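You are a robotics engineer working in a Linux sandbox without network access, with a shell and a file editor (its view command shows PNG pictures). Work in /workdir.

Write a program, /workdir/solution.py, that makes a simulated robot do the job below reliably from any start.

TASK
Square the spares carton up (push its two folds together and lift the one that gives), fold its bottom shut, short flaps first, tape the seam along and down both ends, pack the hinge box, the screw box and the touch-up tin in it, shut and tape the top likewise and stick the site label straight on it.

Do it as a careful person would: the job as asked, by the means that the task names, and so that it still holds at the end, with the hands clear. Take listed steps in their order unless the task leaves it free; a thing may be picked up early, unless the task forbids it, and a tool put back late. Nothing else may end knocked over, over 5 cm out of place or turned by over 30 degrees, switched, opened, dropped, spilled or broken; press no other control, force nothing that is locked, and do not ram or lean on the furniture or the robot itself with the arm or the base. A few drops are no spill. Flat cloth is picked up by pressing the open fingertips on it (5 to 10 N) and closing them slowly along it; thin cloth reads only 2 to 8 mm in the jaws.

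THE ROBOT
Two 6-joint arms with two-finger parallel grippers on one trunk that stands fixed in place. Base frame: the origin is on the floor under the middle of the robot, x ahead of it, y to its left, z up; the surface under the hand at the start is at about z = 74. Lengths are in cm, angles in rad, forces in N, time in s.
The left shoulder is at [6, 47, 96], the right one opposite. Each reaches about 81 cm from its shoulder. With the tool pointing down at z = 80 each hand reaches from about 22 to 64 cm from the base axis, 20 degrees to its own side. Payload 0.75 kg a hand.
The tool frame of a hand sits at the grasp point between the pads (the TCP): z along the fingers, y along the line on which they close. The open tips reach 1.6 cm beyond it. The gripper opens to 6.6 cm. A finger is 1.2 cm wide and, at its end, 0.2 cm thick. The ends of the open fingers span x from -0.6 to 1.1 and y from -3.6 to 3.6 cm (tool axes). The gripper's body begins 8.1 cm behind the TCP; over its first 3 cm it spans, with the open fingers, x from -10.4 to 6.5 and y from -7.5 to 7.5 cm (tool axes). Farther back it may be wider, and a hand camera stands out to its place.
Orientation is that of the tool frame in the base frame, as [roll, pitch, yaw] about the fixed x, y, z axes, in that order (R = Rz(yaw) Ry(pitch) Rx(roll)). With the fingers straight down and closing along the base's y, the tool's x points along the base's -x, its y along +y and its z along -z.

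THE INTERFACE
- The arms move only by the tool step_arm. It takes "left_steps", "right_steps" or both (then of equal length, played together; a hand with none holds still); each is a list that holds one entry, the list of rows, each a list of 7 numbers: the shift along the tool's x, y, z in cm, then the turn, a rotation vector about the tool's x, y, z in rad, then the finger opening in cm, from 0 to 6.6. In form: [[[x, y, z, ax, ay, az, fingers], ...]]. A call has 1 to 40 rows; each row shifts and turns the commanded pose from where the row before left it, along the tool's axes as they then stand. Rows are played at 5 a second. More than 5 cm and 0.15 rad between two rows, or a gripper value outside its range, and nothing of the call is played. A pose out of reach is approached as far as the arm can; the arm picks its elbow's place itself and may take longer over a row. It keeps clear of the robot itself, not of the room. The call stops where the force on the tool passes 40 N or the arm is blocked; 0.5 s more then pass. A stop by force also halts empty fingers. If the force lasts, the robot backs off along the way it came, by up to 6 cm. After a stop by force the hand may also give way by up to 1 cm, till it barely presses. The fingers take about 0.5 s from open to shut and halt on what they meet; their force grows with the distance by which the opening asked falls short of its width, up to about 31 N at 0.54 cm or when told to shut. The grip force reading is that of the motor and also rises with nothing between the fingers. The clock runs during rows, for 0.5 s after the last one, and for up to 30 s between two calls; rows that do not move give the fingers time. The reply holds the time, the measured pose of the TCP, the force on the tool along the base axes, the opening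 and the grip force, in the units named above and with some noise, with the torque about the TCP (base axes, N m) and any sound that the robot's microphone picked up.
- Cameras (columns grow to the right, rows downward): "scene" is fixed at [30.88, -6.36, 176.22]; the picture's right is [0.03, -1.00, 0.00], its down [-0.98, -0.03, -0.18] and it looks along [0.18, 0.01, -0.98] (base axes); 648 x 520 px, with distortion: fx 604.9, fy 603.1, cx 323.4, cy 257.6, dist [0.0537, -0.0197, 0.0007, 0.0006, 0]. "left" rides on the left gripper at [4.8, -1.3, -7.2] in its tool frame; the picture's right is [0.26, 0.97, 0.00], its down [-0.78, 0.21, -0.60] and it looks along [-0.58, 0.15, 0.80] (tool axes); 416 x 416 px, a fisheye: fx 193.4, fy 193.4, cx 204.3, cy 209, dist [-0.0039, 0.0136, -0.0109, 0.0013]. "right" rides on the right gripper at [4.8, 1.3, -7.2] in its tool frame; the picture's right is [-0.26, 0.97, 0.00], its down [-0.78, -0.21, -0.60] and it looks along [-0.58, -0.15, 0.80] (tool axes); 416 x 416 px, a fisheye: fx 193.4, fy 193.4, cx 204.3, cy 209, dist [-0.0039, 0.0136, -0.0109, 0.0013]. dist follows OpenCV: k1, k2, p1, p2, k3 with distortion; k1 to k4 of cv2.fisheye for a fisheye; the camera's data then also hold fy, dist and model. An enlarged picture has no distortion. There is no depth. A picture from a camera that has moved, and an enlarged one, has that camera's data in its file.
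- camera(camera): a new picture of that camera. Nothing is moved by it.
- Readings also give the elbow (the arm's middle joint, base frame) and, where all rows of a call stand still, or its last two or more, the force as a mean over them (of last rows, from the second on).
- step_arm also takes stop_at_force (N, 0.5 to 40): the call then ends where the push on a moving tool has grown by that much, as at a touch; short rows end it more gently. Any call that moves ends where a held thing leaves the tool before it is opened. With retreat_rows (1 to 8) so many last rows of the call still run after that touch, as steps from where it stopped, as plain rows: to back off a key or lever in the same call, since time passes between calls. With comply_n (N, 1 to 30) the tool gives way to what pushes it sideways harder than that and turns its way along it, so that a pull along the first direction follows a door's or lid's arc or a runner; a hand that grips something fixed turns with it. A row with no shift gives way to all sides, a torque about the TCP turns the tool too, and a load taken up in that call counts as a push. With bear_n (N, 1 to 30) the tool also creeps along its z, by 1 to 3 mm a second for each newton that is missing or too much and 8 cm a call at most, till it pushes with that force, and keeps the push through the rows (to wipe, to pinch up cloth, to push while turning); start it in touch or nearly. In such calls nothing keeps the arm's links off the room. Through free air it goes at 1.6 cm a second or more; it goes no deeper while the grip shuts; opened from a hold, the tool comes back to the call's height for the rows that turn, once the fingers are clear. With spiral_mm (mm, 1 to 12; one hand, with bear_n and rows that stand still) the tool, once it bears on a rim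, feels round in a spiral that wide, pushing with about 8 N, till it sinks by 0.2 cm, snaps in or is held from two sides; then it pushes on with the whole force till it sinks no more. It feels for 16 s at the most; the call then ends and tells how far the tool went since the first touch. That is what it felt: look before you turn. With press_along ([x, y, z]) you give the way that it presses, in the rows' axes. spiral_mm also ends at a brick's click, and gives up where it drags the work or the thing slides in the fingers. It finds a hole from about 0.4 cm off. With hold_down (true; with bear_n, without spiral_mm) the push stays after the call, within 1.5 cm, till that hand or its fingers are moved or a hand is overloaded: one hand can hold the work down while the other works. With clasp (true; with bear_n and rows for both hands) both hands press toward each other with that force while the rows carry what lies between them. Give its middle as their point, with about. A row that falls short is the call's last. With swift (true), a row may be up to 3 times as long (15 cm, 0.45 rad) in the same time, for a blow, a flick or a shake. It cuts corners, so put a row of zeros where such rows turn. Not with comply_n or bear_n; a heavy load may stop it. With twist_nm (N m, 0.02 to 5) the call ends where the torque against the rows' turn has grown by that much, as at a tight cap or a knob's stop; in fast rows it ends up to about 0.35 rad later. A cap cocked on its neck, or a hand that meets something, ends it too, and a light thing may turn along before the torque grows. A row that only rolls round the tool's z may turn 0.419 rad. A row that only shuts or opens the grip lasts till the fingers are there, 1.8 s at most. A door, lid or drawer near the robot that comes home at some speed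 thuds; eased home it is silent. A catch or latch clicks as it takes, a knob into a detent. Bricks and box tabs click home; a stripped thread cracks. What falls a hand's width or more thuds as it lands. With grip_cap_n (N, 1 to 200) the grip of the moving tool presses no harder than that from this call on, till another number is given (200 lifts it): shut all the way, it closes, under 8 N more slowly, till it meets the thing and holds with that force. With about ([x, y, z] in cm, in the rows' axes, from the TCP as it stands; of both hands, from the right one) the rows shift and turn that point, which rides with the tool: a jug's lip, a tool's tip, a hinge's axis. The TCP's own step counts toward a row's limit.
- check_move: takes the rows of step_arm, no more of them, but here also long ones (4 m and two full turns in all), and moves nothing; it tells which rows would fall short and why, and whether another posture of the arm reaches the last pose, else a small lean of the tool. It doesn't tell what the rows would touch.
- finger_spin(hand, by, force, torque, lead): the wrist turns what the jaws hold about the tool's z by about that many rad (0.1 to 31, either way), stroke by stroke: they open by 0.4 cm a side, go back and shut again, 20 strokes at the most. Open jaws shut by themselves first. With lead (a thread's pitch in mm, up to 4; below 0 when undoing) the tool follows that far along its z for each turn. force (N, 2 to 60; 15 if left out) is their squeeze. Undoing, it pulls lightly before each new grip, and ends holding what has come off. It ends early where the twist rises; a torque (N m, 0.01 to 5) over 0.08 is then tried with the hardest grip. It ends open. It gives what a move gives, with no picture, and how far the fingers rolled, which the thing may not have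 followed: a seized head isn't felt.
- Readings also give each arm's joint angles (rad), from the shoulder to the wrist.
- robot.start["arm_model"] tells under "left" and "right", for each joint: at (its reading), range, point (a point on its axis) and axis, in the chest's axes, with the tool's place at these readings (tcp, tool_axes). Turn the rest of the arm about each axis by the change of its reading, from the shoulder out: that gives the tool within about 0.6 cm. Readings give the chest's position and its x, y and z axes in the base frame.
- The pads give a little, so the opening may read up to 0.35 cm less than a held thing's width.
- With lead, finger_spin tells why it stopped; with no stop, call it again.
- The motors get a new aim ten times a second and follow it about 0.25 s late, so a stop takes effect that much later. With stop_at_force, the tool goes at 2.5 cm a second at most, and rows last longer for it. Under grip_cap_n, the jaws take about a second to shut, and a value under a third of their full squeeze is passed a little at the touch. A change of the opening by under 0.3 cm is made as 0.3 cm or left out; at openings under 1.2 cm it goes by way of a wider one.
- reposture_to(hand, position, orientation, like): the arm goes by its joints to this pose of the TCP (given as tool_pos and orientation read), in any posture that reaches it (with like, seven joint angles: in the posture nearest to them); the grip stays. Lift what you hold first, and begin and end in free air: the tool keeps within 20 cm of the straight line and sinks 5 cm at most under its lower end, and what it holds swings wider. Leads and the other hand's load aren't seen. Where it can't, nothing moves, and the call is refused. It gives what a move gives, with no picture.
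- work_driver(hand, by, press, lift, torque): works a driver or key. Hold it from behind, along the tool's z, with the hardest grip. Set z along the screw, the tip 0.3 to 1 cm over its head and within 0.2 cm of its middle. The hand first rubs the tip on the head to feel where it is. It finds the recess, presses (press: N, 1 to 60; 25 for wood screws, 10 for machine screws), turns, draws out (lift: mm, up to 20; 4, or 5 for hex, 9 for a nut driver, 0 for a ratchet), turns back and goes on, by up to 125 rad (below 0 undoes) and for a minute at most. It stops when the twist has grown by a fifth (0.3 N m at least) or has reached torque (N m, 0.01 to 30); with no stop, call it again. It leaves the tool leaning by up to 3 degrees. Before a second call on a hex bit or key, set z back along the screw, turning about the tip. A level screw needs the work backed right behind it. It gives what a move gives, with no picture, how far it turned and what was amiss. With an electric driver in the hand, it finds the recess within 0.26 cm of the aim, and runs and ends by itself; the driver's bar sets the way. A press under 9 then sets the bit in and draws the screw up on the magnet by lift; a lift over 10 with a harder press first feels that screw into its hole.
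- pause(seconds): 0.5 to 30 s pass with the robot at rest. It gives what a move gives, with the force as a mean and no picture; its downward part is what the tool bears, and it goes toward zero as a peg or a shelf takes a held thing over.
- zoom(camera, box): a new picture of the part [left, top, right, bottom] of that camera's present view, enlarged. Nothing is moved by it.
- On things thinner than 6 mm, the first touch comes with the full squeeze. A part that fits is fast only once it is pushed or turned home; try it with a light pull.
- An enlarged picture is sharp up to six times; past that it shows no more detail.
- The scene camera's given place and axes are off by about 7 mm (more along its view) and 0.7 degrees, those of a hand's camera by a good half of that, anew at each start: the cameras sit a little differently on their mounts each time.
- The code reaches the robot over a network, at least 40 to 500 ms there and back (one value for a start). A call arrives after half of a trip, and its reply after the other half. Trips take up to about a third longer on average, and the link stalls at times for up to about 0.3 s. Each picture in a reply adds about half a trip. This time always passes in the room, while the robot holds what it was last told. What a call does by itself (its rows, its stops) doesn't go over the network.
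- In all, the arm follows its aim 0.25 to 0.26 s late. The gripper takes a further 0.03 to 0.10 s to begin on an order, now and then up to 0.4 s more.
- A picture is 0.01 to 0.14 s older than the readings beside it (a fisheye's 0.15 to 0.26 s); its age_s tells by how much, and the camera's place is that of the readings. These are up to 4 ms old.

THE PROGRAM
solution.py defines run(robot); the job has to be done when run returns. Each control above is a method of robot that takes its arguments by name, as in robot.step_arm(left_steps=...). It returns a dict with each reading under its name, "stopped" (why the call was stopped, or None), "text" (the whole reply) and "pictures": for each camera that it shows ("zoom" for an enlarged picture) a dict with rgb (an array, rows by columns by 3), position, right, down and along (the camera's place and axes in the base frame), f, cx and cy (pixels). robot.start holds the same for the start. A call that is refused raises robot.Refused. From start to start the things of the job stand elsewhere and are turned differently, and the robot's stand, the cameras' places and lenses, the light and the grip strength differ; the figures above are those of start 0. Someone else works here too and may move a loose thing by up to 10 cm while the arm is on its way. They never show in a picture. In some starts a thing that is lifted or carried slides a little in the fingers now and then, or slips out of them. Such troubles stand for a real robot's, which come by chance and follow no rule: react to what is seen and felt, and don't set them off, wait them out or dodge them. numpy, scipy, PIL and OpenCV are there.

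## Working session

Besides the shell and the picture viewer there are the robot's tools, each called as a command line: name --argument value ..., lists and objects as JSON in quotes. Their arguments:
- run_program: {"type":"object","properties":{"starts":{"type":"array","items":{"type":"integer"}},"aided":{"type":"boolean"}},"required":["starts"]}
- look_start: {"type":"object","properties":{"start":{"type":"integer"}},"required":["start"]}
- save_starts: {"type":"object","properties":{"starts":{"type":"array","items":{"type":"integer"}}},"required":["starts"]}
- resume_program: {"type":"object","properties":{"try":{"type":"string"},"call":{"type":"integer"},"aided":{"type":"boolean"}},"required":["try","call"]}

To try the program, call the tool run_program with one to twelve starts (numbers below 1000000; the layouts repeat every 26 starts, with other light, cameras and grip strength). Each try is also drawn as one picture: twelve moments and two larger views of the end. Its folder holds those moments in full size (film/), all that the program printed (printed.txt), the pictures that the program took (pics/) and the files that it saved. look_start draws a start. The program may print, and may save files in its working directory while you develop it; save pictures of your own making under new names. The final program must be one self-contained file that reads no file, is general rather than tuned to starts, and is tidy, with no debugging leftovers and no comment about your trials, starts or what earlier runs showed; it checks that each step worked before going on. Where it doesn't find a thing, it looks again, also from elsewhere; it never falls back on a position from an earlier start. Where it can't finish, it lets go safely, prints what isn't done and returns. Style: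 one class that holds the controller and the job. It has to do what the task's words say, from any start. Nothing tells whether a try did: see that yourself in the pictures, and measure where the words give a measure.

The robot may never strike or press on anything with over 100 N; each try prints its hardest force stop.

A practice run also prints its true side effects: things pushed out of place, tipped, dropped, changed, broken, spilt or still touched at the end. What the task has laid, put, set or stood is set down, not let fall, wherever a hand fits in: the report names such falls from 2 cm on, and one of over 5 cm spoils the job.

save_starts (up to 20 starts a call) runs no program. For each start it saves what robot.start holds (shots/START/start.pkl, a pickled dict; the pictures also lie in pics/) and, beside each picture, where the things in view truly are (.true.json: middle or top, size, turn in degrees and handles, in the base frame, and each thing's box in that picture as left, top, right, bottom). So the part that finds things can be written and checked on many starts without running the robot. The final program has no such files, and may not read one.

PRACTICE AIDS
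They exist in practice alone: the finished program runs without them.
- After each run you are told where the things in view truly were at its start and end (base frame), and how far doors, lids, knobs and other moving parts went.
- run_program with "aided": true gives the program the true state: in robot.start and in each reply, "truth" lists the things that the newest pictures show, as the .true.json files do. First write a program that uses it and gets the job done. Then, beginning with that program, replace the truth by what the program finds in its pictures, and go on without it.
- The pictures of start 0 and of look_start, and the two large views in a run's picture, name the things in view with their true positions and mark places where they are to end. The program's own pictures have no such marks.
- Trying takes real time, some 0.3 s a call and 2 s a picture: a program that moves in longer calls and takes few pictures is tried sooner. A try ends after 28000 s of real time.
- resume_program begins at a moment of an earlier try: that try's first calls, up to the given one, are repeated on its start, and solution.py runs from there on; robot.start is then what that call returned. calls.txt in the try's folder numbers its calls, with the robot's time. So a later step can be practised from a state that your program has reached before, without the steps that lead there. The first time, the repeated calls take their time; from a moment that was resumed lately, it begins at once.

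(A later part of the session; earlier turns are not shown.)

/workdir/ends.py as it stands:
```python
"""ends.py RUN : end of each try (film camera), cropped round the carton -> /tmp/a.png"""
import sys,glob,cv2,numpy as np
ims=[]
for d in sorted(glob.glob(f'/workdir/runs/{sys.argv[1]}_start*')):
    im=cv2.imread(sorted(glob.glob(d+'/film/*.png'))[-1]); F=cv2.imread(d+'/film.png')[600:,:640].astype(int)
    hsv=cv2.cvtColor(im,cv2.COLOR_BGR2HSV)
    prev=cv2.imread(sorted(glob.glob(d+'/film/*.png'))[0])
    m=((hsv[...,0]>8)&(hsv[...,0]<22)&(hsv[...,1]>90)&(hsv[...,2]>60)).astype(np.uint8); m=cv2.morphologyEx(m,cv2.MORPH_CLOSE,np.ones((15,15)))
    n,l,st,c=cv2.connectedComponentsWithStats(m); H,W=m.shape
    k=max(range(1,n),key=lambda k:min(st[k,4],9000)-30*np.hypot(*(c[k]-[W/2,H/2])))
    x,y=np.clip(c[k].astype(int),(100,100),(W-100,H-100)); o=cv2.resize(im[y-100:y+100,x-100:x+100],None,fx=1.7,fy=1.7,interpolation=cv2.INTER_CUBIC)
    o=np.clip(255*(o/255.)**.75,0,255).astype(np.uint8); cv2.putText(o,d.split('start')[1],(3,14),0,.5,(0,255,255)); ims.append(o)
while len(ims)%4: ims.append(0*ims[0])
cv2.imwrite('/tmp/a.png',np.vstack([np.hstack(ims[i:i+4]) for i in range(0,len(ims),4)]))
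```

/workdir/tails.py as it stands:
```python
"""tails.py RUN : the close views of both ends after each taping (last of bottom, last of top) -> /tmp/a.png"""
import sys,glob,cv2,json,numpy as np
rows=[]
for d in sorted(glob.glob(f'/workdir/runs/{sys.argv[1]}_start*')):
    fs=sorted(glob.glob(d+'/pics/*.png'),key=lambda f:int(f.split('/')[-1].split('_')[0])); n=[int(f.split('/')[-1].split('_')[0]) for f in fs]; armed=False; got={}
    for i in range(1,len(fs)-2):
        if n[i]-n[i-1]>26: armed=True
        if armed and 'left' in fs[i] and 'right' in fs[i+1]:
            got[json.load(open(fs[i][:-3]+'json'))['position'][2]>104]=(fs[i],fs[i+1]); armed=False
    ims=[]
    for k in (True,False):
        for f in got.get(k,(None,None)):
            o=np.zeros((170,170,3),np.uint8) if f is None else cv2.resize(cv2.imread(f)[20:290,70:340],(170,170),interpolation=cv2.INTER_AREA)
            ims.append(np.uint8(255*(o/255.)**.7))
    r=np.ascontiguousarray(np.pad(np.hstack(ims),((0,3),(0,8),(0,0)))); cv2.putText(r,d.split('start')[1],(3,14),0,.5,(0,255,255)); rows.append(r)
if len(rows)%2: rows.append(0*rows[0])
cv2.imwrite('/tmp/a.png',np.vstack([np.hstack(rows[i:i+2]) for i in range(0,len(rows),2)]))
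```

View /tmp/ends.png

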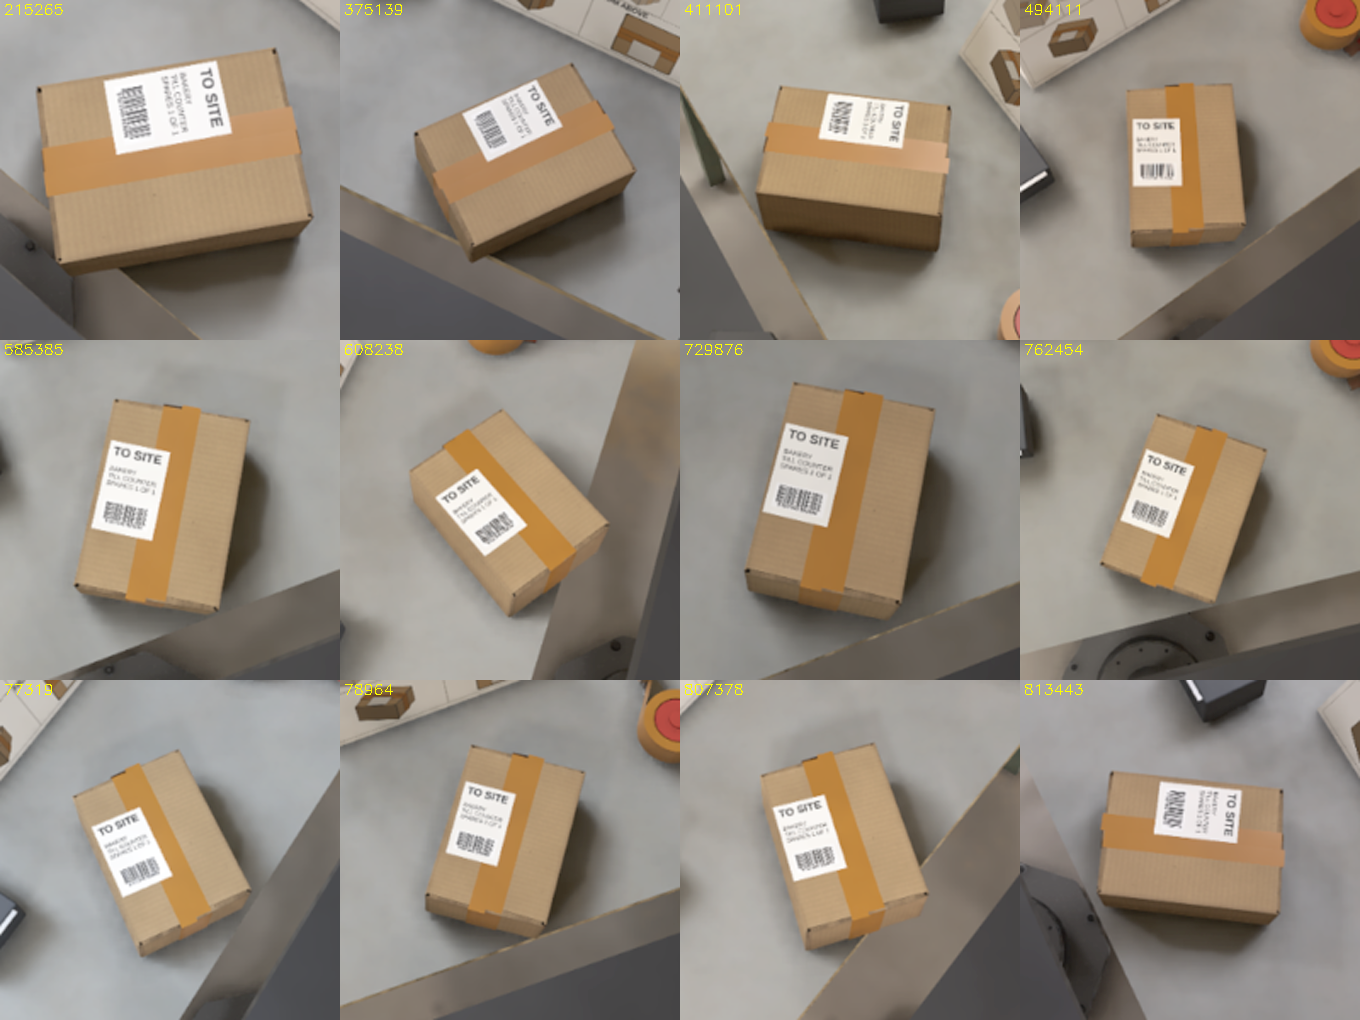

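View /tmp/tails.png

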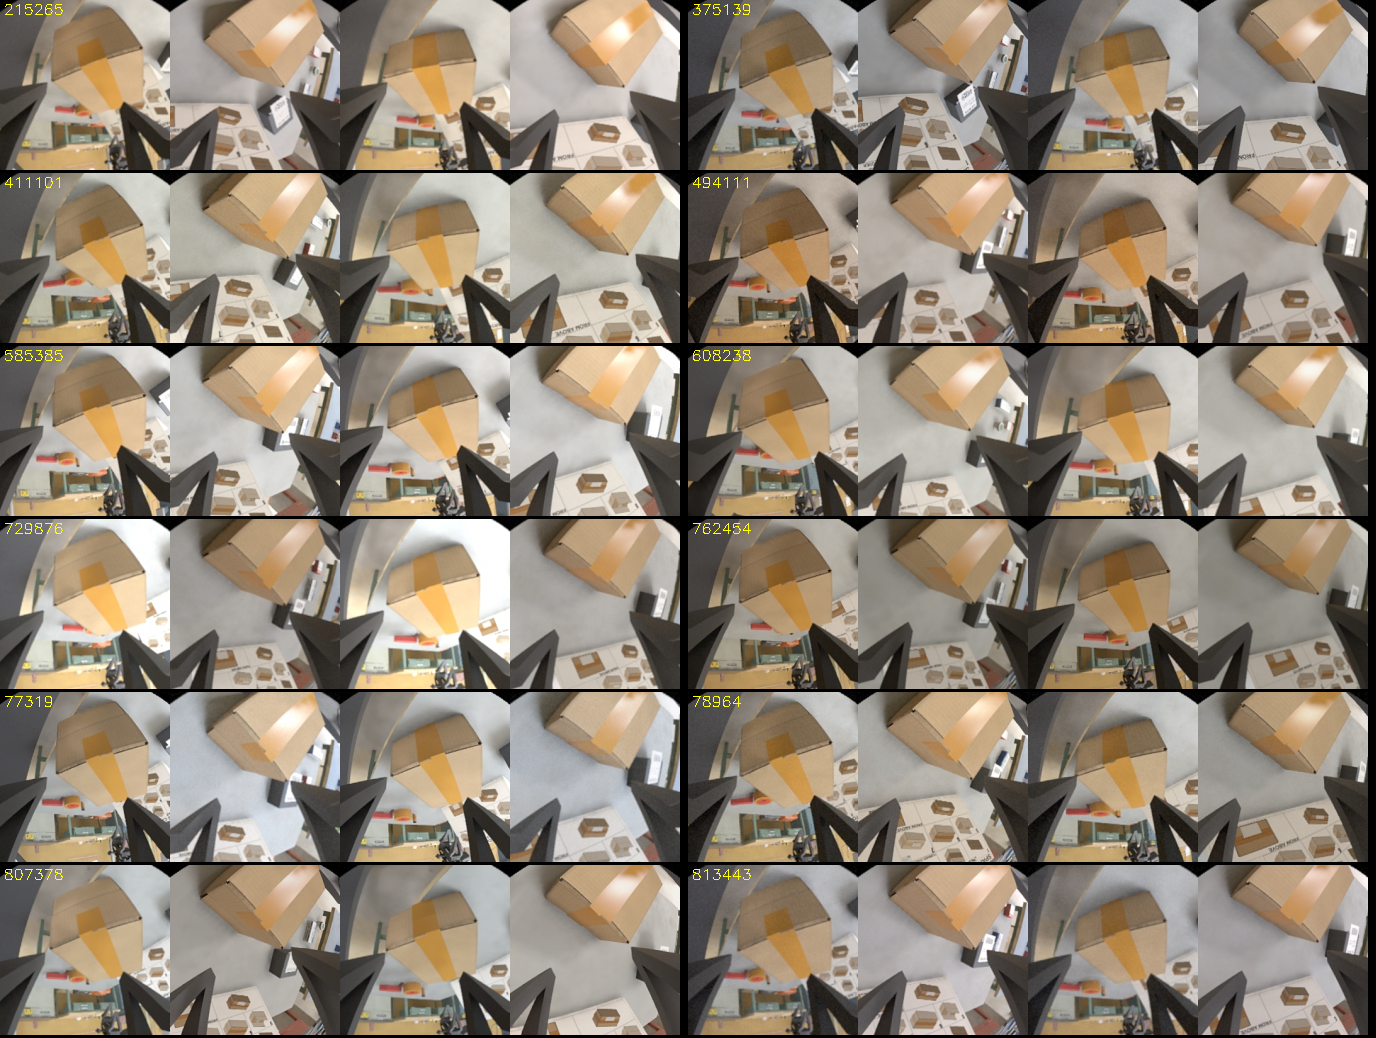

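```bash
cd /workdir; for s in 78964 813443 215265 762454 608238; do echo == $s; cat runs/152_start$s/printed.txt | cut -c1-110; grep -n -i -E "left the tool|force on the tool|thud" runs/152_start$s/calls.txt | cut -c1-200; done; head -5 runs/152_start78964/calls.txt | cut -c1-200
python3 - <<'E'
import random
random.seed(153)
L=[l for l in range(26) if l not in (0,2,4,7,11,15,20,21)]; random.shuffle(L)
print([26*random.randrange(100,38000)+l for l in L],L)
E
```

```text
== 78964
Trying again, as a move ended early: stopped in row 4 (left hand): the held thing left the tool; the commanded
Trying again, as a move ended early: stopped in row 5 (left hand): the held thing left the tool; the commanded
The carton is packed, taped and labelled.
== 813443
Trying again, as a move ended early: stopped in row 5 (left hand): the held thing left the tool; the commanded
Trying again, as the gun has slipped.
The carton is packed, taped and labelled.
== 215265
Trying again, as a move ended early: stopped in row 4 (left hand): the force on the tool passed its limit at 4
The carton is packed, taped and labelled.
== 762454
Trying again, as the gun has slipped.
The carton is packed, taped and labelled.
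== 608238
Trying again, as the hinge box is not in the jaws.
The carton is packed, taped and labelled.
1 2.6 s step_arm
2 5.8 s step_arm
3 5.8 s camera
4 9.6 s step_arm
5 9.7 s camera
[425892, 384489, 720296, 969772, 128462, 430091, 370948, 594551, 507871, 100662, 614087, 707526, 851666, 286277, 72262, 972481, 290581, 285035] [12, 1, 18, 24, 22, 25, 6, 9, 13, 16, 19, 14, 10, 17, 8, 3, 5, 23]
```

run_program --starts '[425892,384489,720296,969772,128462,430091,370948,594551,507871,100662,614087,707526]'

```text
start 425892: the program ran to its end; ended at 1110 s after 531 calls; force stops 0; side effects: none; picture: runs/153_start425892/film.png
truly, at the start (base frame, cm): spares carton middle [54.9, -19.5, 74.2], turned -91.0 degrees; hinge box middle [45.2, 0.5, 75.8], turned -90.0 degrees; spares carton inside top [50.4, -19.5, 82.8], turned -91.0 degrees; screw box middle [47.3, 12.0, 75.9], turned -82.0 degrees; touch-up tin middle [57.3, 18.2, 76.0], turned -37.0 degrees; site label middle [63.1, 5.3, 81.5], turned -111.0 degrees; spares carton left bottom flap middle [45.9, -15.9, 74.9], turned to 0.0 degrees (shut 90.0, open 0.0); spares carton front bottom flap middle [45.5, -19.4, 74.2], turned to 0.0 degrees (shut 90.0, open 0.0); spares carton back bottom flap middle [45.2, -36.4, 75.2], turned to 0.0 degrees (shut 90.0, open 0.0); spares carton left wall middle [54.9, -16.0, 74.9], turned to 2.0 degrees (shut 90.0, open 0.0); coin cup middle [56.5, 91.5, 75.9], turned -94.0 degrees; spares carton back wall middle [54.6, -36.5, 75.2], turned to 178.0 degrees (shut 90.0, open 0.0)
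truly, at the end (base frame, cm): spares carton middle [37.7, -18.5, 79.2], turned 147.0 degrees; site label middle [45.1, -7.3, 84.5], turned -122.0 degrees; spares carton front top flap middle [40.1, -14.9, 84.3], turned to 90.1 degrees (shut 90.0, open 0.0); spares carton left top flap middle [48.7, -15.5, 83.9], turned to 90.0 degrees (shut 90.0, open 0.0); spares carton right top flap middle [35.7, -6.7, 83.9], turned to 90.0 degrees (shut 90.0, open 0.0); spares carton left wall middle [52.4, -17.7, 79.2], turned to 87.8 degrees (shut 90.0, open 0.0)
truly, parts that move: spares carton left bottom flap turns from 90 (shut) to 0 (open) degrees: 0 at the start, -17.9 to 134.8 on the way, 89.7 at the end; spares carton front bottom flap turns from 90 (shut) to 0 (open) degrees: 0 at the start, -1.5 to 90.3 on the way, 90 at the end; spares carton back bottom flap turns from 90 (shut) to 0 (open) degrees: 0 at the start, -1.4 to 90.3 on the way, 90 at the end; spares carton left wall turns from 90 (shut) to 0 (open) degrees: 2 at the start, 2 to 135 on the way, 87.8 at the end; spares carton back wall turns from 90 (shut) to 0 (open) degrees: 178 at the start, 45 to 178 on the way, 92.2 at the end; spares carton left top flap turns from 90 (shut) to 0 (open) degrees: 0 at the start, -0.2 to 129.8 on the way, 90 at the end; spares carton front top flap turns from 90 (shut) to 0 (open) degrees: 0 at the start, -1.6 to 90.3 on the way, 90.1 at the end; spares carton right bottom flap turns from 90 (shut) to 0 (open) degrees: -0 at the start, -17.8 to 135.8 on the way, 89.7 at the end
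The carton is packed, taped and labelled.

start 384489: the program ran to its end; ended at 1086 s after 514 calls; force stops 0; side effects: none; picture: runs/153_start384489/film.png
truly, at the start (base frame, cm): spares carton middle [45.0, -1.5, 74.2], turned -90.0 degrees; hinge box middle [38.5, 15.8, 75.8], turned 174.0 degrees; spares carton inside top [40.5, -1.5, 82.8], turned -90.0 degrees; screw box middle [28.6, 33.2, 75.9], turned 3.0 degrees; touch-up tin middle [29.2, 24.1, 76.0], turned 175.0 degrees; site label middle [55.5, 23.0, 81.5], turned -90.0 degrees; spares carton left bottom flap middle [36.0, 2.0, 74.9], turned to 0.0 degrees (shut 90.0, open 0.0); spares carton front bottom flap middle [35.6, -1.5, 74.2], turned to 0.0 degrees (shut 90.0, open 0.0); spares carton left wall middle [45.0, 2.0, 74.9], turned to 2.0 degrees (shut 90.0, open 0.0); spares carton back bottom flap middle [35.6, -18.5, 75.2], turned to 0.0 degrees (shut 90.0, open 0.0); spares carton back wall middle [45.0, -18.5, 75.2], turned to 178.0 degrees (shut 90.0, open 0.0); spares carton left top flap middle [54.0, 2.0, 74.9], turned to 0.0 degrees (shut 90.0, open 0.0); spares carton front top flap middle [54.4, -1.5, 74.2], turned to 0.0 degrees (shut 90.0, open 0.0); label feeder middle [58.1, 23.0, 77.7], turned -90.0 degrees; spares carton back top flap middle [54.4, -18.5, 75.2], turned to 0.0 degrees (shut 90.0, open 0.0)
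truly, at the end (base frame, cm): spares carton middle [35.9, -18.8, 79.2], turned 146.0 degrees; site label middle [43.2, -8.0, 84.5], turned -123.0 degrees; red tape gun middle [45.7, -43.4, 76.9], turned 10.0 degrees; spares carton front top flap middle [38.3, -15.2, 84.3], turned to 90.1 degrees (shut 90.0, open 0.0); spares carton left top flap middle [47.0, -15.9, 83.9], turned to 90.0 degrees (shut 90.0, open 0.0); spares carton left wall middle [50.6, -18.2, 79.2], turned to 88.0 degrees (shut 90.0, open 0.0); spares carton right top flap middle [34.1, -6.9, 83.9], turned to 90.0 degrees (shut 90.0, open 0.0)
truly, parts that move: spares carton left bottom flap turns from 90 (shut) to 0 (open) degrees: 0 at the start, -17 to 137.6 on the way, 89.7 at the end; spares carton front bottom flap turns from 90 (shut) to 0 (open) degrees: 0 at the start, -2.8 to 90.3 on the way, 90 at the end; spares carton left wall turns from 90 (shut) to 0 (open) degrees: 2 at the start, 2 to 135 on the way, 88 at the end; spares carton back bottom flap turns from 90 (shut) to 0 (open) degrees: 0 at the start, -0.6 to 90.3 on the way, 90 at the end; spares carton back wall turns from 90 (shut) to 0 (open) degrees: 178 at the start, 45 to 178 on the way, 92 at the end; spares carton left top flap turns from 90 (shut) to 0 (open) degrees: 0 at the start, 0 to 129.9 on the way, 90 at the end; spares carton front top flap turns from 90 (shut) to 0 (open) degrees: 0 at the start, -3.7 to 90.3 on the way, 90.1 at the end; spares carton back top flap turns from 90 (shut) to 0 (open) degrees: 0 at the start, -3.2 to 90.3 on the way, 90.3 at the end
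The carton is packed, taped and labelled.

start 720296: the program ran to its end; ended at 1106 s after 529 calls; force stops 0; side effects: none; picture: runs/153_start720296/film.png
truly, at the start (base frame, cm): spares carton middle [41.3, -12.3, 74.2], turned -54.0 degrees; hinge box middle [45.1, 16.9, 75.8], turned -96.0 degrees; spares carton inside top [37.7, -14.9, 82.8], turned -54.0 degrees; screw box middle [34.3, 11.7, 75.9], turned -124.0 degrees; touch-up tin middle [33.2, 21.3, 76.0], turned -146.0 degrees; site label middle [58.2, 20.2, 81.5], turned -95.0 degrees; spares carton left bottom flap middle [31.9, -14.8, 74.9], turned to 0.0 degrees (shut 90.0, open 0.0); spares carton left wall middle [39.2, -9.5, 74.9], turned to 2.0 degrees (shut 90.0, open 0.0); spares carton front bottom flap middle [33.7, -17.8, 74.2], turned to 0.0 degrees (shut 90.0, open 0.0); spares carton left top flap middle [46.4, -4.1, 74.9], turned to 0.0 degrees (shut 90.0, open 0.0); spares carton front top flap middle [48.8, -6.7, 74.2], turned to 0.0 degrees (shut 90.0, open 0.0); spares carton back bottom flap middle [43.7, -31.5, 75.2], turned to 0.0 degrees (shut 90.0, open 0.0); spares carton back wall middle [51.3, -26.0, 75.2], turned to 178.0 degrees (shut 90.0, open 0.0)
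truly, at the end (base frame, cm): spares carton middle [35.9, -18.6, 79.2], turned 146.0 degrees; site label middle [43.3, -7.9, 84.5], turned -122.0 degrees; spares carton front top flap middle [38.3, -15.0, 84.3], turned to 90.1 degrees (shut 90.0, open 0.0); red tape gun middle [44.6, -53.0, 76.9], turned 0.0 degrees; spares carton left top flap middle [47.1, -15.7, 83.9], turned to 90.0 degrees (shut 90.0, open 0.0); spares carton right top flap middle [34.0, -6.9, 83.9], turned to 90.0 degrees (shut 90.0, open 0.0); spares carton left wall middle [50.7, -18.0, 79.2], turned to 89.1 degrees (shut 90.0, open 0.0); spares carton back top flap middle [42.9, -7.6, 84.3], turned to 90.3 degrees (shut 90.0, open 0.0)
truly, parts that move: spares carton left bottom flap turns from 90 (shut) to 0 (open) degrees: 0 at the start, -17.5 to 137.3 on the way, 89.7 at the end; spares carton left wall turns from 90 (shut) to 0 (open) degrees: 2 at the start, 2 to 135 on the way, 89.1 at the end; spares carton front bottom flap turns from 90 (shut) to 0 (open) degrees: 0 at the start, -2.6 to 90.3 on the way, 90 at the end; spares carton left top flap turns from 90 (shut) to 0 (open) degrees: 0 at the start, 0 to 129.8 on the way, 90 at the end; spares carton front top flap turns from 90 (shut) to 0 (open) degrees: 0 at the start, -2.1 to 90.3 on the way, 90.1 at the end; spares carton back bottom flap turns from 90 (shut) to 0 (open) degrees: 0 at the start, -0.5 to 90.3 on the way, 90 at the end; spares carton back wall turns from 90 (shut) to 0 (open) degrees: 178 at the start, 45 to 178 on the way, 90.9 at the end; spares carton back top flap turns from 90 (shut) to 0 (open) degrees: 0 at the start, -1.1 to 90.3 on the way, 90.3 at the end
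The carton is packed, taped and labelled.

start 969772: the program ran to its end; ended at 1236 s after 549 calls; force stops 0; side effects: none; picture: runs/153_start969772/film.png
truly, at the start (base frame, cm): spares carton middle [45.5, -7.0, 74.2], turned -79.0 degrees; hinge box middle [51.6, 26.9, 75.8], turned 124.0 degrees; spares carton inside top [41.1, -7.9, 82.8], turned -79.0 degrees; screw box middle [42.2, 13.2, 75.9], turned -167.0 degrees; touch-up tin middle [37.6, 27.2, 76.0], turned -78.0 degrees; site label middle [64.6, 18.8, 81.5], turned -90.0 degrees; spares carton left bottom flap middle [36.0, -5.3, 74.9], turned to 0.0 degrees (shut 90.0, open 0.0); spares carton front bottom flap middle [36.3, -8.8, 74.2], turned to 0.0 degrees (shut 90.0, open 0.0); spares carton left wall middle [44.8, -3.5, 74.9], turned to 2.0 degrees (shut 90.0, open 0.0); spares carton left top flap middle [53.6, -1.8, 74.9], turned to 0.0 degrees (shut 90.0, open 0.0); spares carton back bottom flap middle [39.7, -25.5, 75.2], turned to 0.0 degrees (shut 90.0, open 0.0); spares carton front top flap middle [54.7, -5.1, 74.2], turned to 0.0 degrees (shut 90.0, open 0.0); spares carton back wall middle [48.9, -23.6, 75.2], turned to 178.0 degrees (shut 90.0, open 0.0); spares carton back top flap middle [58.1, -21.8, 75.2], turned to 0.0 degrees (shut 90.0, open 0.0); label feeder middle [67.2, 18.8, 77.7], turned -90.0 degrees
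truly, at the end (base frame, cm): spares carton middle [37.0, -18.7, 79.2], turned 147.0 degrees; site label middle [44.0, -7.7, 84.5], turned -121.0 degrees; spares carton front top flap middle [39.3, -15.1, 84.3], turned to 90.1 degrees (shut 90.0, open 0.0); spares carton left top flap middle [48.0, -15.6, 83.9], turned to 90.0 degrees (shut 90.0, open 0.0); spares carton right top flap middle [34.8, -6.9, 83.9], turned to 90.0 degrees (shut 90.0, open 0.0); spares carton left wall middle [51.7, -17.8, 79.2], turned to 88.0 degrees (shut 90.0, open 0.0); red tape gun middle [57.3, -47.1, 76.9], turned -7.0 degrees
truly, parts that move: spares carton left bottom flap turns from 90 (shut) to 0 (open) degrees: 0 at the start, -18.4 to 140.3 on the way, 89.7 at the end; spares carton front bottom flap turns from 90 (shut) to 0 (open) degrees: 0 at the start, -3.6 to 90.3 on the way, 90 at the end; spares carton left wall turns from 90 (shut) to 0 (open) degrees: 2 at the start, 2 to 135 on the way, 88 at the end; spares carton left top flap turns from 90 (shut) to 0 (open) degrees: 0 at the start, 0 to 129.9 on the way, 90 at the end; spares carton back bottom flap turns from 90 (shut) to 0 (open) degrees: 0 at the start, -0.3 to 90.3 on the way, 90 at the end; spares carton front top flap turns from 90 (shut) to 0 (open) degrees: 0 at the start, -2.7 to 90.3 on the way, 90.1 at the end; spares carton back wall turns from 90 (shut) to 0 (open) degrees: 178 at the start, 45 to 178 on the way, 92 at the end; spares carton back top flap turns from 90 (shut) to 0 (open) degrees: 0 at the start, -1.1 to 90.3 on the way, 90.3 at the end
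The carton is packed, taped and labelled.

start 128462: the program ran to its end; ended at 1135 s after 543 calls; force stops 0; side effects: none; picture: runs/153_start128462/film.png
truly, at the start (base frame, cm): spares carton middle [40.8, -4.0, 74.2], turned -86.0 degrees; hinge box middle [43.0, 20.3, 75.8], turned 78.0 degrees; spares carton inside top [36.3, -4.3, 82.8], turned -86.0 degrees; screw box middle [31.1, 21.6, 75.9], turned -116.0 degrees; touch-up tin middle [36.2, 37.7, 76.0], turned 120.0 degrees; site label middle [53.7, 27.2, 81.5], turned -103.0 degrees; spares carton left bottom flap middle [31.6, -1.1, 74.9], turned to 0.0 degrees (shut 90.0, open 0.0); spares carton front bottom flap middle [31.4, -4.7, 74.2], turned to 0.0 degrees (shut 90.0, open 0.0); spares carton left wall middle [40.6, -0.5, 74.9], turned to 2.0 degrees (shut 90.0, open 0.0); spares carton left top flap middle [49.5, 0.1, 74.9], turned to 0.0 degrees (shut 90.0, open 0.0); spares carton front top flap middle [50.2, -3.4, 74.2], turned to 0.0 degrees (shut 90.0, open 0.0); spares carton back bottom flap middle [32.6, -21.6, 75.2], turned to 0.0 degrees (shut 90.0, open 0.0); spares carton back wall middle [41.9, -21.0, 75.2], turned to 178.0 degrees (shut 90.0, open 0.0); label feeder middle [56.3, 26.6, 77.7], turned -103.0 degrees; spares carton back top flap middle [51.3, -20.4, 75.2], turned to 0.0 degrees (shut 90.0, open 0.0); red tape gun middle [43.9, -43.1, 76.9], turned 3.0 degrees
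truly, at the end (base frame, cm): spares carton middle [36.7, -18.9, 79.2], turned 148.0 degrees; site label middle [43.8, -7.8, 84.5], turned -121.0 degrees; red tape gun middle [43.7, -42.9, 76.9], turned -2.0 degrees; spares carton front top flap middle [39.0, -15.2, 84.3], turned to 90.1 degrees (shut 90.0, open 0.0); spares carton left top flap middle [47.8, -15.7, 83.9], turned to 90.0 degrees (shut 90.0, open 0.0); spares carton right top flap middle [34.5, -7.2, 83.9], turned to 90.0 degrees (shut 90.0, open 0.0); spares carton left wall middle [51.5, -17.9, 79.2], turned to 88.8 degrees (shut 90.0, open 0.0); spares carton back top flap middle [43.3, -7.6, 84.3], turned to 90.3 degrees (shut 90.0, open 0.0)
truly, parts that move: spares carton left bottom flap turns from 90 (shut) to 0 (open) degrees: 0 at the start, -16 to 137.3 on the way, 89.7 at the end; spares carton front bottom flap turns from 90 (shut) to 0 (open) degrees: 0 at the start, -2.8 to 90.3 on the way, 90 at the end; spares carton left wall turns from 90 (shut) to 0 (open) degrees: 2 at the start, 2 to 135 on the way, 88.8 at the end; spares carton left top flap turns from 90 (shut) to 0 (open) degrees: 0 at the start, 0 to 129.9 on the way, 90 at the end; spares carton front top flap turns from 90 (shut) to 0 (open) degrees: 0 at the start, -2.5 to 90.3 on the way, 90.1 at the end; spares carton back bottom flap turns from 90 (shut) to 0 (open) degrees: 0 at the start, -0.9 to 90.3 on the way, 90 at the end; spares carton back wall turns from 90 (shut) to 0 (open) degrees: 178 at the start, 45 to 178 on the way, 91.2 at the end; spares carton back top flap turns from 90 (shut) to 0 (open) degrees: 0 at the start, -1.5 to 90.3 on the way, 90.3 at the end
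Trying again, as the screw box is not in the jaws.
The carton is packed, taped and labelled.

start 430091: the program ran to its end; ended at 1350 s after 535 calls; force stops 0; side effects: none; picture: runs/153_start430091/film.png
truly, at the start (base frame, cm): hinge box middle [47.4, 5.3, 75.8], turned -82.0 degrees; spares carton inside top [47.3, -18.5, 82.8], turned -84.0 degrees; screw box middle [37.8, 17.2, 75.9], turned 88.0 degrees; touch-up tin middle [39.1, 9.5, 76.0], turned 6.0 degrees; site label middle [57.4, 15.6, 81.5], turned -85.0 degrees; spares carton left bottom flap middle [42.5, -15.4, 74.9], turned to 0.0 degrees (shut 90.0, open 0.0); spares carton front bottom flap middle [42.4, -19.0, 74.2], turned to 0.0 degrees (shut 90.0, open 0.0); label feeder middle [59.9, 15.8, 77.7], turned -85.0 degrees; spares carton left wall middle [51.4, -14.5, 74.9], turned to 2.0 degrees (shut 90.0, open 0.0); spares carton back bottom flap middle [44.2, -35.9, 75.2], turned to 0.0 degrees (shut 90.0, open 0.0); spares carton back wall middle [53.6, -34.9, 75.2], turned to 178.0 degrees (shut 90.0, open 0.0); spares carton left top flap middle [60.3, -13.5, 74.9], turned to 0.0 degrees (shut 90.0, open 0.0); spares carton front top flap middle [61.1, -17.0, 74.2], turned to 0.0 degrees (shut 90.0, open 0.0)
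truly, at the end (base frame, cm): spares carton middle [35.9, -19.2, 79.2], turned 145.0 degrees; site label middle [43.4, -8.7, 84.5], turned -126.0 degrees; spares carton front top flap middle [38.4, -15.7, 84.3], turned to 90.1 degrees (shut 90.0, open 0.0); spares carton left top flap middle [47.0, -16.6, 83.9], turned to 90.0 degrees (shut 90.0, open 0.0); spares carton left wall middle [50.6, -18.9, 79.2], turned to 87.9 degrees (shut 90.0, open 0.0); spares carton right top flap middle [34.2, -7.3, 83.9], turned to 90.0 degrees (shut 90.0, open 0.0); red tape gun middle [49.9, -61.3, 76.9], turned -9.0 degrees
truly, parts that move: spares carton left bottom flap turns from 90 (shut) to 0 (open) degrees: 0 at the start, -16.7 to 138.9 on the way, 89.7 at the end; spares carton front bottom flap turns from 90 (shut) to 0 (open) degrees: 0 at the start, -1.9 to 90.3 on the way, 90 at the end; spares carton left wall turns from 90 (shut) to 0 (open) degrees: 2 at the start, 2 to 135 on the way, 87.9 at the end; spares carton back bottom flap turns from 90 (shut) to 0 (open) degrees: 0 at the start, -0.3 to 90.3 on the way, 90 at the end; spares carton back wall turns from 90 (shut) to 0 (open) degrees: 178 at the start, 45 to 178 on the way, 92.1 at the end; spares carton left top flap turns from 90 (shut) to 0 (open) degrees: 0 at the start, 0 to 129.8 on the way, 90 at the end; spares carton front top flap turns from 90 (shut) to 0 (open) degrees: 0 at the start, -1.9 to 90.3 on the way, 90.1 at the end; spares carton back top flap turns from 90 (shut) to 0 (open) degrees: 0 at the start, -1.1 to 90.3 on the way, 90.3 at the end
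The carton is packed, taped and labelled.

start 370948: the program ran to its end; ended at 1347 s after 539 calls; force stops 0; side effects: none; picture: runs/153_start370948/film.png
truly, at the start (base frame, cm): spares carton middle [39.3, -18.7, 74.2], turned -63.0 degrees; hinge box middle [47.2, 8.5, 75.8], turned 71.0 degrees; spares carton inside top [35.3, -20.7, 82.8], turned -63.0 degrees; screw box middle [38.0, 4.7, 75.9], turned 178.0 degrees; touch-up tin middle [33.2, 17.1, 76.0], turned 60.0 degrees; site label middle [60.2, 9.5, 81.5], turned -90.0 degrees; spares carton back wall middle [47.0, -33.9, 75.2], turned to 178.0 degrees (shut 90.0, open 0.0); spares carton back top flap middle [55.3, -29.6, 75.2], turned to 0.0 degrees (shut 90.0, open 0.0); spares carton back bottom flap middle [38.6, -38.1, 75.2], turned to 0.0 degrees (shut 90.0, open 0.0); spares carton front top flap middle [47.6, -14.5, 74.2], turned to 0.0 degrees (shut 90.0, open 0.0); spares carton left wall middle [37.7, -15.6, 74.9], turned to 2.0 degrees (shut 90.0, open 0.0); spares carton left top flap middle [45.7, -11.5, 74.9], turned to 0.0 degrees (shut 90.0, open 0.0); spares carton front bottom flap middle [30.9, -23.0, 74.2], turned to 0.0 degrees (shut 90.0, open 0.0); spares carton left bottom flap middle [29.7, -19.7, 74.9], turned to 0.0 degrees (shut 90.0, open 0.0); label feeder middle [62.8, 9.5, 77.7], turned -90.0 degrees; carton leaflet middle [81.5, -31.8, 87.3], turned -75.0 degrees
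truly, at the end (base frame, cm): spares carton middle [34.9, -22.4, 79.2], turned 146.0 degrees; site label middle [42.7, -11.8, 84.5], turned -125.0 degrees; spares carton front top flap middle [37.3, -18.8, 84.3], turned to 90.1 degrees (shut 90.0, open 0.0); spares carton left top flap middle [46.0, -19.6, 83.9], turned to 90.0 degrees (shut 90.0, open 0.0); spares carton right top flap middle [33.1, -10.5, 83.9], turned to 90.0 degrees (shut 90.0, open 0.0); red tape gun middle [42.6, -60.1, 76.9], turned 6.0 degrees; spares carton back top flap middle [41.7, -11.3, 84.3], turned to 90.3 degrees (shut 90.0, open 0.0); spares carton left wall middle [49.6, -21.9, 79.2], turned to 87.9 degrees (shut 90.0, open 0.0)
truly, parts that move: spares carton back wall turns from 90 (shut) to 0 (open) degrees: 178 at the start, 45 to 178 on the way, 92.1 at the end; spares carton back top flap turns from 90 (shut) to 0 (open) degrees: 0 at the start, -1 to 90.3 on the way, 90.3 at the end; spares carton back bottom flap turns from 90 (shut) to 0 (open) degrees: 0 at the start, -0.3 to 90.3 on the way, 90 at the end; spares carton front top flap turns from 90 (shut) to 0 (open) degrees: 0 at the start, -1.9 to 90.3 on the way, 90.1 at the end; spares carton left wall turns from 90 (shut) to 0 (open) degrees: 2 at the start, 2 to 135 on the way, 87.9 at the end; spares carton left top flap turns from 90 (shut) to 0 (open) degrees: 0 at the start, 0 to 129.8 on the way, 90 at the end; spares carton front bottom flap turns from 90 (shut) to 0 (open) degrees: 0 at the start, -3.3 to 90.3 on the way, 90 at the end; spares carton left bottom flap turns from 90 (shut) to 0 (open) degrees: 0 at the start, -17.4 to 137.4 on the way, 89.7 at the end
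The carton is packed, taped and labelled.

start 594551: the program ran to its end; ended at 1246 s after 544 calls; force stops 0; side effects: none; picture: runs/153_start594551/film.png
truly, at the start (base frame, cm): hinge box middle [36.6, 25.3, 75.8], turned -12.0 degrees; spares carton inside top [39.2, -2.3, 82.8], turned -106.0 degrees; screw box middle [42.5, 33.8, 75.9], turned 91.0 degrees; touch-up tin middle [32.5, 34.3, 76.0], turned -15.0 degrees; site label middle [50.5, 23.0, 81.5], turned -90.0 degrees; spares carton left bottom flap middle [35.8, 2.3, 74.9], turned to 0.0 degrees (shut 90.0, open 0.0); spares carton front bottom flap middle [34.4, -1.0, 74.2], turned to 0.0 degrees (shut 90.0, open 0.0); spares carton back bottom flap middle [29.8, -17.3, 75.2], turned to 0.0 degrees (shut 90.0, open 0.0); spares carton left wall middle [44.4, -0.2, 74.9], turned to 2.0 degrees (shut 90.0, open 0.0); spares carton back wall middle [38.8, -19.9, 75.2], turned to 178.0 degrees (shut 90.0, open 0.0); label feeder middle [53.1, 23.0, 77.7], turned -90.0 degrees; spares carton left top flap middle [53.1, -2.6, 74.9], turned to 0.0 degrees (shut 90.0, open 0.0); spares carton front top flap middle [52.5, -6.1, 74.2], turned to 0.0 degrees (shut 90.0, open 0.0); spares carton back top flap middle [47.8, -22.5, 75.2], turned to 0.0 degrees (shut 90.0, open 0.0)
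truly, at the end (base frame, cm): spares carton middle [34.9, -18.8, 79.2], turned 140.0 degrees; site label middle [43.6, -9.1, 84.5], turned -131.0 degrees; red tape gun middle [41.1, -43.4, 76.9], turned 10.0 degrees; spares carton front top flap middle [37.6, -15.5, 84.3], turned to 90.1 degrees (shut 90.0, open 0.0); spares carton left top flap middle [46.1, -17.1, 83.9], turned to 90.0 degrees (shut 90.0, open 0.0); spares carton left wall middle [49.6, -19.7, 79.2], turned to 87.8 degrees (shut 90.0, open 0.0); label feeder middle [53.0, 23.0, 77.7], turned -90.0 degrees; spares carton right top flap middle [34.2, -6.8, 83.9], turned to 90.0 degrees (shut 90.0, open 0.0); spares carton back top flap middle [42.7, -8.4, 84.3], turned to 90.3 degrees (shut 90.0, open 0.0)
truly, parts that move: spares carton left bottom flap turns from 90 (shut) to 0 (open) degrees: 0 at the start, -18.2 to 137.2 on the way, 89.7 at the end; spares carton front bottom flap turns from 90 (shut) to 0 (open) degrees: 0 at the start, -2.1 to 90.3 on the way, 90 at the end; spares carton back bottom flap turns from 90 (shut) to 0 (open) degrees: 0 at the start, -0.8 to 90.3 on the way, 90 at the end; spares carton left wall turns from 90 (shut) to 0 (open) degrees: 2 at the start, 2 to 135 on the way, 87.8 at the end; spares carton back wall turns from 90 (shut) to 0 (open) degrees: 178 at the start, 45 to 178 on the way, 92.2 at the end; spares carton left top flap turns from 90 (shut) to 0 (open) degrees: 0 at the start, 0 to 129.7 on the way, 90 at the end; spares carton front top flap turns from 90 (shut) to 0 (open) degrees: 0 at the start, -2.5 to 90.3 on the way, 90.1 at the end; spares carton back top flap turns from 90 (shut) to 0 (open) degrees: 0 at the start, -2.1 to 90.3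 on the way, 90.3 at the end
The carton is packed, taped and labelled.

start 507871: the program ran to its end; ended at 1284 s after 517 calls; force stops 0; side effects: none; picture: runs/153_start507871/film.png
truly, at the start (base frame, cm): spares carton middle [46.0, -10.0, 74.2], turned -76.0 degrees; hinge box middle [55.9, 34.4, 75.8], turned -68.0 degrees; spares carton inside top [41.7, -11.1, 82.8], turned -76.0 degrees; screw box middle [46.9, 15.1, 75.9], turned -63.0 degrees; touch-up tin middle [45.4, 31.4, 76.0], turned -94.0 degrees; site label middle [60.9, 14.0, 81.5], turned -84.0 degrees; spares carton left bottom flap middle [36.5, -8.8, 74.9], turned to 0.0 degrees (shut 90.0, open 0.0); spares carton front bottom flap middle [37.0, -12.3, 74.2], turned to 0.0 degrees (shut 90.0, open 0.0); spares carton left wall middle [45.2, -6.6, 74.9], turned to 2.0 degrees (shut 90.0, open 0.0); spares carton back bottom flap middle [41.2, -28.8, 75.2], turned to 0.0 degrees (shut 90.0, open 0.0); spares carton back wall middle [50.3, -26.4, 75.2], turned to 178.0 degrees (shut 90.0, open 0.0); spares carton left top flap middle [53.9, -4.3, 74.9], turned to 0.0 degrees (shut 90.0, open 0.0); spares carton front top flap middle [55.1, -7.7, 74.2], turned to 0.0 degrees (shut 90.0, open 0.0); label feeder middle [63.5, 14.2, 77.7], turned -84.0 degrees; spares carton back top flap middle [59.4, -24.1, 75.2], turned to 0.0 degrees (shut 90.0, open 0.0)
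truly, at the end (base frame, cm): spares carton middle [38.0, -18.7, 79.2], turned 145.0 degrees; site label middle [45.4, -8.5, 84.5], turned -125.0 degrees; spares carton front top flap middle [40.5, -15.1, 84.3], turned to 90.1 degrees (shut 90.0, open 0.0); spares carton left top flap middle [49.1, -16.1, 83.9], turned to 90.0 degrees (shut 90.0, open 0.0); spares carton right top flap middle [36.5, -6.7, 83.9], turned to 90.0 degrees (shut 90.0, open 0.0); spares carton left wall middle [52.7, -18.5, 79.2], turned to 87.9 degrees (shut 90.0, open 0.0)
truly, parts that move: spares carton left bottom flap turns from 90 (shut) to 0 (open) degrees: 0 at the start, -16.7 to 135.6 on the way, 89.7 at the end; spares carton front bottom flap turns from 90 (shut) to 0 (open) degrees: 0 at the start, -0.4 to 90.3 on the way, 90 at the end; spares carton left wall turns from 90 (shut) to 0 (open) degrees: 2 at the start, 2 to 135 on the way, 87.9 at the end; spares carton back bottom flap turns from 90 (shut) to 0 (open) degrees: 0 at the start, -0.9 to 90.3 on the way, 90 at the end; spares carton back wall turns from 90 (shut) to 0 (open) degrees: 178 at the start, 45 to 178 on the way, 92.1 at the end; spares carton left top flap turns from 90 (shut) to 0 (open) degrees: 0 at the start, -0.4 to 129.8 on the way, 90 at the end; spares carton front top flap turns from 90 (shut) to 0 (open) degrees: 0 at the start, -1.6 to 90.3 on the way, 90.1 at the end; spares carton back top flap turns from 90 (shut) to 0 (open) degrees: 0 at the start, -1.2 to 90.3 on the way, 90.3 at the end
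The carton is packed, taped and labelled.

start 100662: the program ran to its end; ended at 1146 s after 538 calls; force stops 0; side effects: none; picture: runs/153_start100662/film.png
truly, at the start (base frame, cm): spares carton middle [33.0, -15.0, 74.2], turned -53.0 degrees; hinge box middle [41.6, 27.8, 75.8], turned 26.0 degrees; spares carton inside top [29.5, -17.7, 82.8], turned -53.0 degrees; screw box middle [29.2, 3.8, 75.9], turned 88.0 degrees; touch-up tin middle [32.7, 12.1, 76.0], turned -63.0 degrees; site label middle [56.3, 9.8, 81.5], turned -58.0 degrees; spares carton left top flap middle [38.1, -6.8, 74.9], turned to 0.0 degrees (shut 90.0, open 0.0); spares carton back wall middle [43.3, -28.6, 75.2], turned to 178.0 degrees (shut 90.0, open 0.0); spares carton back bottom flap middle [35.8, -34.2, 75.2], turned to 0.0 degrees (shut 90.0, open 0.0); spares carton front bottom flap middle [25.6, -20.7, 74.2], turned to 0.0 degrees (shut 90.0, open 0.0); spares carton left wall middle [30.9, -12.2, 74.9], turned to 2.0 degrees (shut 90.0, open 0.0); spares carton left bottom flap middle [23.8, -17.6, 74.9], turned to 0.0 degrees (shut 90.0, open 0.0); label feeder middle [58.5, 11.2, 77.7], turned -58.0 degrees; spares carton front top flap middle [40.5, -9.4, 74.2], turned to 0.0 degrees (shut 90.0, open 0.0); spares carton back top flap middle [50.8, -22.9, 75.2], turned to 0.0 degrees (shut 90.0, open 0.0)
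truly, at the end (base frame, cm): spares carton middle [34.2, -34.3, 79.2], turned 146.0 degrees; site label middle [41.2, -24.0, 84.5], turned -125.0 degrees; spares carton front top flap middle [36.6, -30.7, 84.3], turned to 90.1 degrees (shut 90.0, open 0.0); spares carton left top flap middle [45.3, -31.4, 83.9], turned to 90.0 degrees (shut 90.0, open 0.0); spares carton right top flap middle [32.3, -22.4, 83.9], turned to 90.0 degrees (shut 90.0, open 0.0); spares carton back top flap middle [41.0, -23.1, 84.3], turned to 90.3 degrees (shut 90.0, open 0.0); spares carton left wall middle [49.0, -33.6, 79.2], turned to 88.0 degrees (shut 90.0, open 0.0); red tape gun middle [40.3, -57.0, 76.9], turned 15.0 degrees; spares carton right wall middle [28.7, -20.2, 79.2], turned to 88.0 degrees (shut 90.0, open 0.0); spares carton back wall middle [43.4, -19.5, 79.2], turned to 92.0 degrees (shut 90.0, open 0.0)
truly, parts that move: spares carton left top flap turns from 90 (shut) to 0 (open) degrees: 0 at the start, 0 to 129.8 on the way, 90 at the end; spares carton back wall turns from 90 (shut) to 0 (open) degrees: 178 at the start, 45 to 178 on the way, 92 at the end; spares carton back bottom flap turns from 90 (shut) to 0 (open) degrees: 0 at the start, -0.5 to 90.3 on the way, 90 at the end; spares carton front bottom flap turns from 90 (shut) to 0 (open) degrees: 0 at the start, -2.7 to 90.3 on the way, 90 at the end; spares carton left wall turns from 90 (shut) to 0 (open) degrees: 2 at the start, 2 to 135 on the way, 88 at the end; spares carton left bottom flap turns from 90 (shut) to 0 (open) degrees: 0 at the start, -16.8 to 137.7 on the way, 89.7 at the end; spares carton front top flap turns from 90 (shut) to 0 (open) degrees: 0 at the start, -1.6 to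 90.3 on the way, 90.1 at the end; spares carton back top flap turns from 90 (shut) to 0 (open) degrees: 0 at the start, -1.1 to 90.3 on the way, 90.3 at the end
The carton is packed, taped and labelled.

start 614087: the program ran to its end; ended at 1196 s after 563 calls; force stops 0; side effects: none; picture: runs/153_start614087/film.png
truly, at the start (base frame, cm): hinge box middle [38.9, 14.6, 75.8], turned -115.0 degrees; spares carton inside top [33.0, -17.3, 82.8], turned -106.0 degrees; screw box middle [39.3, 0.7, 75.9], turned -79.0 degrees; touch-up tin middle [28.7, 2.1, 76.0], turned 103.0 degrees; site label middle [51.7, 8.0, 81.5], turned -82.0 degrees; spares carton back top flap middle [41.8, -37.4, 75.2], turned to 0.0 degrees (shut 90.0, open 0.0); spares carton back wall middle [32.7, -34.8, 75.2], turned to 178.0 degrees (shut 90.0, open 0.0); spares carton front top flap middle [46.4, -21.0, 74.2], turned to 0.0 degrees (shut 90.0, open 0.0); spares carton left top flap middle [47.0, -17.5, 74.9], turned to 0.0 degrees (shut 90.0, open 0.0); spares carton left bottom flap middle [29.6, -12.7, 74.9], turned to 0.0 degrees (shut 90.0, open 0.0); spares carton left wall middle [38.3, -15.1, 74.9], turned to 2.0 degrees (shut 90.0, open 0.0); spares carton back bottom flap middle [23.7, -32.3, 75.2], turned to 0.0 degrees (shut 90.0, open 0.0); spares carton front bottom flap middle [28.3, -15.9, 74.2], turned to 0.0 degrees (shut 90.0, open 0.0); label feeder middle [54.3, 8.4, 77.7], turned -82.0 degrees; red tape gun middle [43.0, -56.9, 76.9], turned 0.0 degrees; carton leaflet middle [76.7, -30.9, 87.3], turned -83.0 degrees
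truly, at the end (base frame, cm): spares carton middle [35.5, -25.5, 79.2], turned 144.0 degrees; site label middle [43.0, -15.3, 84.5], turned -127.0 degrees; spares carton front top flap middle [38.0, -22.0, 84.3], turned to 90.1 degrees (shut 90.0, open 0.0); spares carton left top flap middle [46.6, -23.0, 83.9], turned to 90.0 degrees (shut 90.0, open 0.0); spares carton right top flap middle [34.0, -13.6, 83.9], turned to 90.0 degrees (shut 90.0, open 0.0); red tape gun middle [43.5, -56.7, 76.9], turned 1.0 degrees; spares carton back top flap middle [42.6, -14.6, 84.3], turned to 90.3 degrees (shut 90.0, open 0.0); spares carton left wall middle [50.2, -25.4, 79.2], turned to 88.0 degrees (shut 90.0, open 0.0); spares carton right wall middle [30.4, -11.2, 79.2], turned to 88.0 degrees (shut 90.0, open 0.0)
truly, parts that move: spares carton back top flap turns from 90 (shut) to 0 (open) degrees: 0 at the start, -1.3 to 90.3 on the way, 90.3 at the end; spares carton back wall turns from 90 (shut) to 0 (open) degrees: 178 at the start, 45 to 178 on the way, 92 at the end; spares carton front top flap turns from 90 (shut) to 0 (open) degrees: 0 at the start, -1.8 to 90.3 on the way, 90.1 at the end; spares carton left top flap turns from 90 (shut) to 0 (open) degrees: 0 at the start, 0 to 129.8 on the way, 90 at the end; spares carton left bottom flap turns from 90 (shut) to 0 (open) degrees: 0 at the start, -17.6 to 138 on the way, 89.7 at the end; spares carton left wall turns from 90 (shut) to 0 (open) degrees: 2 at the start, 2 to 135 on the way, 88 at the end; spares carton back bottom flap turns from 90 (shut) to 0 (open) degrees: 0 at the start, -0.7 to 90.3 on the way, 90 at the end; spares carton front bottom flap turns from 90 (shut) to 0 (open) degrees: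 0 at the start, -2.4 to 90.3 on the way, 90 at the end
The carton is packed, taped and labelled.

start 707526: the program ran to its end; ended at 1124 s after 545 calls; force stops 0; side effects: none; picture: runs/153_start707526/film.png
truly, at the start (base frame, cm): hinge box middle [43.5, 23.5, 75.8], turned -46.0 degrees; spares carton inside top [39.0, -6.8, 82.8], turned -91.0 degrees; screw box middle [45.1, 11.7, 75.9], turned -92.0 degrees; touch-up tin middle [30.0, 23.1, 76.0], turned 79.0 degrees; site label middle [55.5, 13.0, 81.5], turned -90.0 degrees; spares carton left bottom flap middle [34.6, -3.2, 74.9], turned to 0.0 degrees (shut 90.0, open 0.0); spares carton front bottom flap middle [34.1, -6.7, 74.2], turned to 0.0 degrees (shut 90.0, open 0.0); spares carton left wall middle [43.6, -3.4, 74.9], turned to 2.0 degrees (shut 90.0, open 0.0); spares carton back bottom flap middle [33.7, -23.7, 75.2], turned to 0.0 degrees (shut 90.0, open 0.0); spares carton back wall middle [43.1, -23.9, 75.2], turned to 178.0 degrees (shut 90.0, open 0.0); spares carton left top flap middle [52.6, -3.6, 74.9], turned to 0.0 degrees (shut 90.0, open 0.0); spares carton front top flap middle [52.9, -7.1, 74.2], turned to 0.0 degrees (shut 90.0, open 0.0); spares carton back top flap middle [52.5, -24.1, 75.2], turned to 0.0 degrees (shut 90.0, open 0.0); label feeder middle [58.1, 13.0, 77.7], turned -90.0 degrees
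truly, at the end (base frame, cm): spares carton middle [36.5, -18.9, 79.2], turned 146.0 degrees; site label middle [43.6, -8.3, 84.5], turned -124.0 degrees; spares carton front top flap middle [38.9, -15.3, 84.3], turned to 90.1 degrees (shut 90.0, open 0.0); red tape gun middle [45.8, -53.3, 76.9], turned 5.0 degrees; spares carton left top flap middle [47.5, -16.0, 83.9], turned to 90.0 degrees (shut 90.0, open 0.0); spares carton right top flap middle [34.6, -7.0, 83.9], turned to 90.0 degrees (shut 90.0, open 0.0); spares carton left wall middle [51.2, -18.3, 79.2], turned to 87.9 degrees (shut 90.0, open 0.0); spares carton back top flap middle [43.2, -7.7, 84.3], turned to 90.3 degrees (shut 90.0, open 0.0)
truly, parts that move: spares carton left bottom flap turns from 90 (shut) to 0 (open) degrees: 0 at the start, -16.2 to 137 on the way, 89.7 at the end; spares carton front bottom flap turns from 90 (shut) to 0 (open) degrees: 0 at the start, -2.6 to 90.3 on the way, 90 at the end; spares carton left wall turns from 90 (shut) to 0 (open) degrees: 2 at the start, 2 to 135 on the way, 87.9 at the end; spares carton back bottom flap turns from 90 (shut) to 0 (open) degrees: 0 at the start, -0.9 to 90.3 on the way, 90 at the end; spares carton back wall turns from 90 (shut) to 0 (open) degrees: 178 at the start, 45 to 178 on the way, 92.1 at the end; spares carton left top flap turns from 90 (shut) to 0 (open) degrees: 0 at the start, 0 to 129.7 on the way, 90 at the end; spares carton front top flap turns from 90 (shut) to 0 (open) degrees: 0 at the start, -2.9 to 90.3 on the way, 90.1 at the end; spares carton back top flap turns from 90 (shut) to 0 (open) degrees: 0 at the start, -1.5 to 90.3 on the way, 90.3 at the end
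The carton is packed, taped and labelled.
```

```bash
cd /workdir; python3 ends.py 153; cp /tmp/a.png /tmp/ends.png; python3 tails.py 153; cp /tmp/a.png /tmp/tails.png
```

```text
(no output)
```

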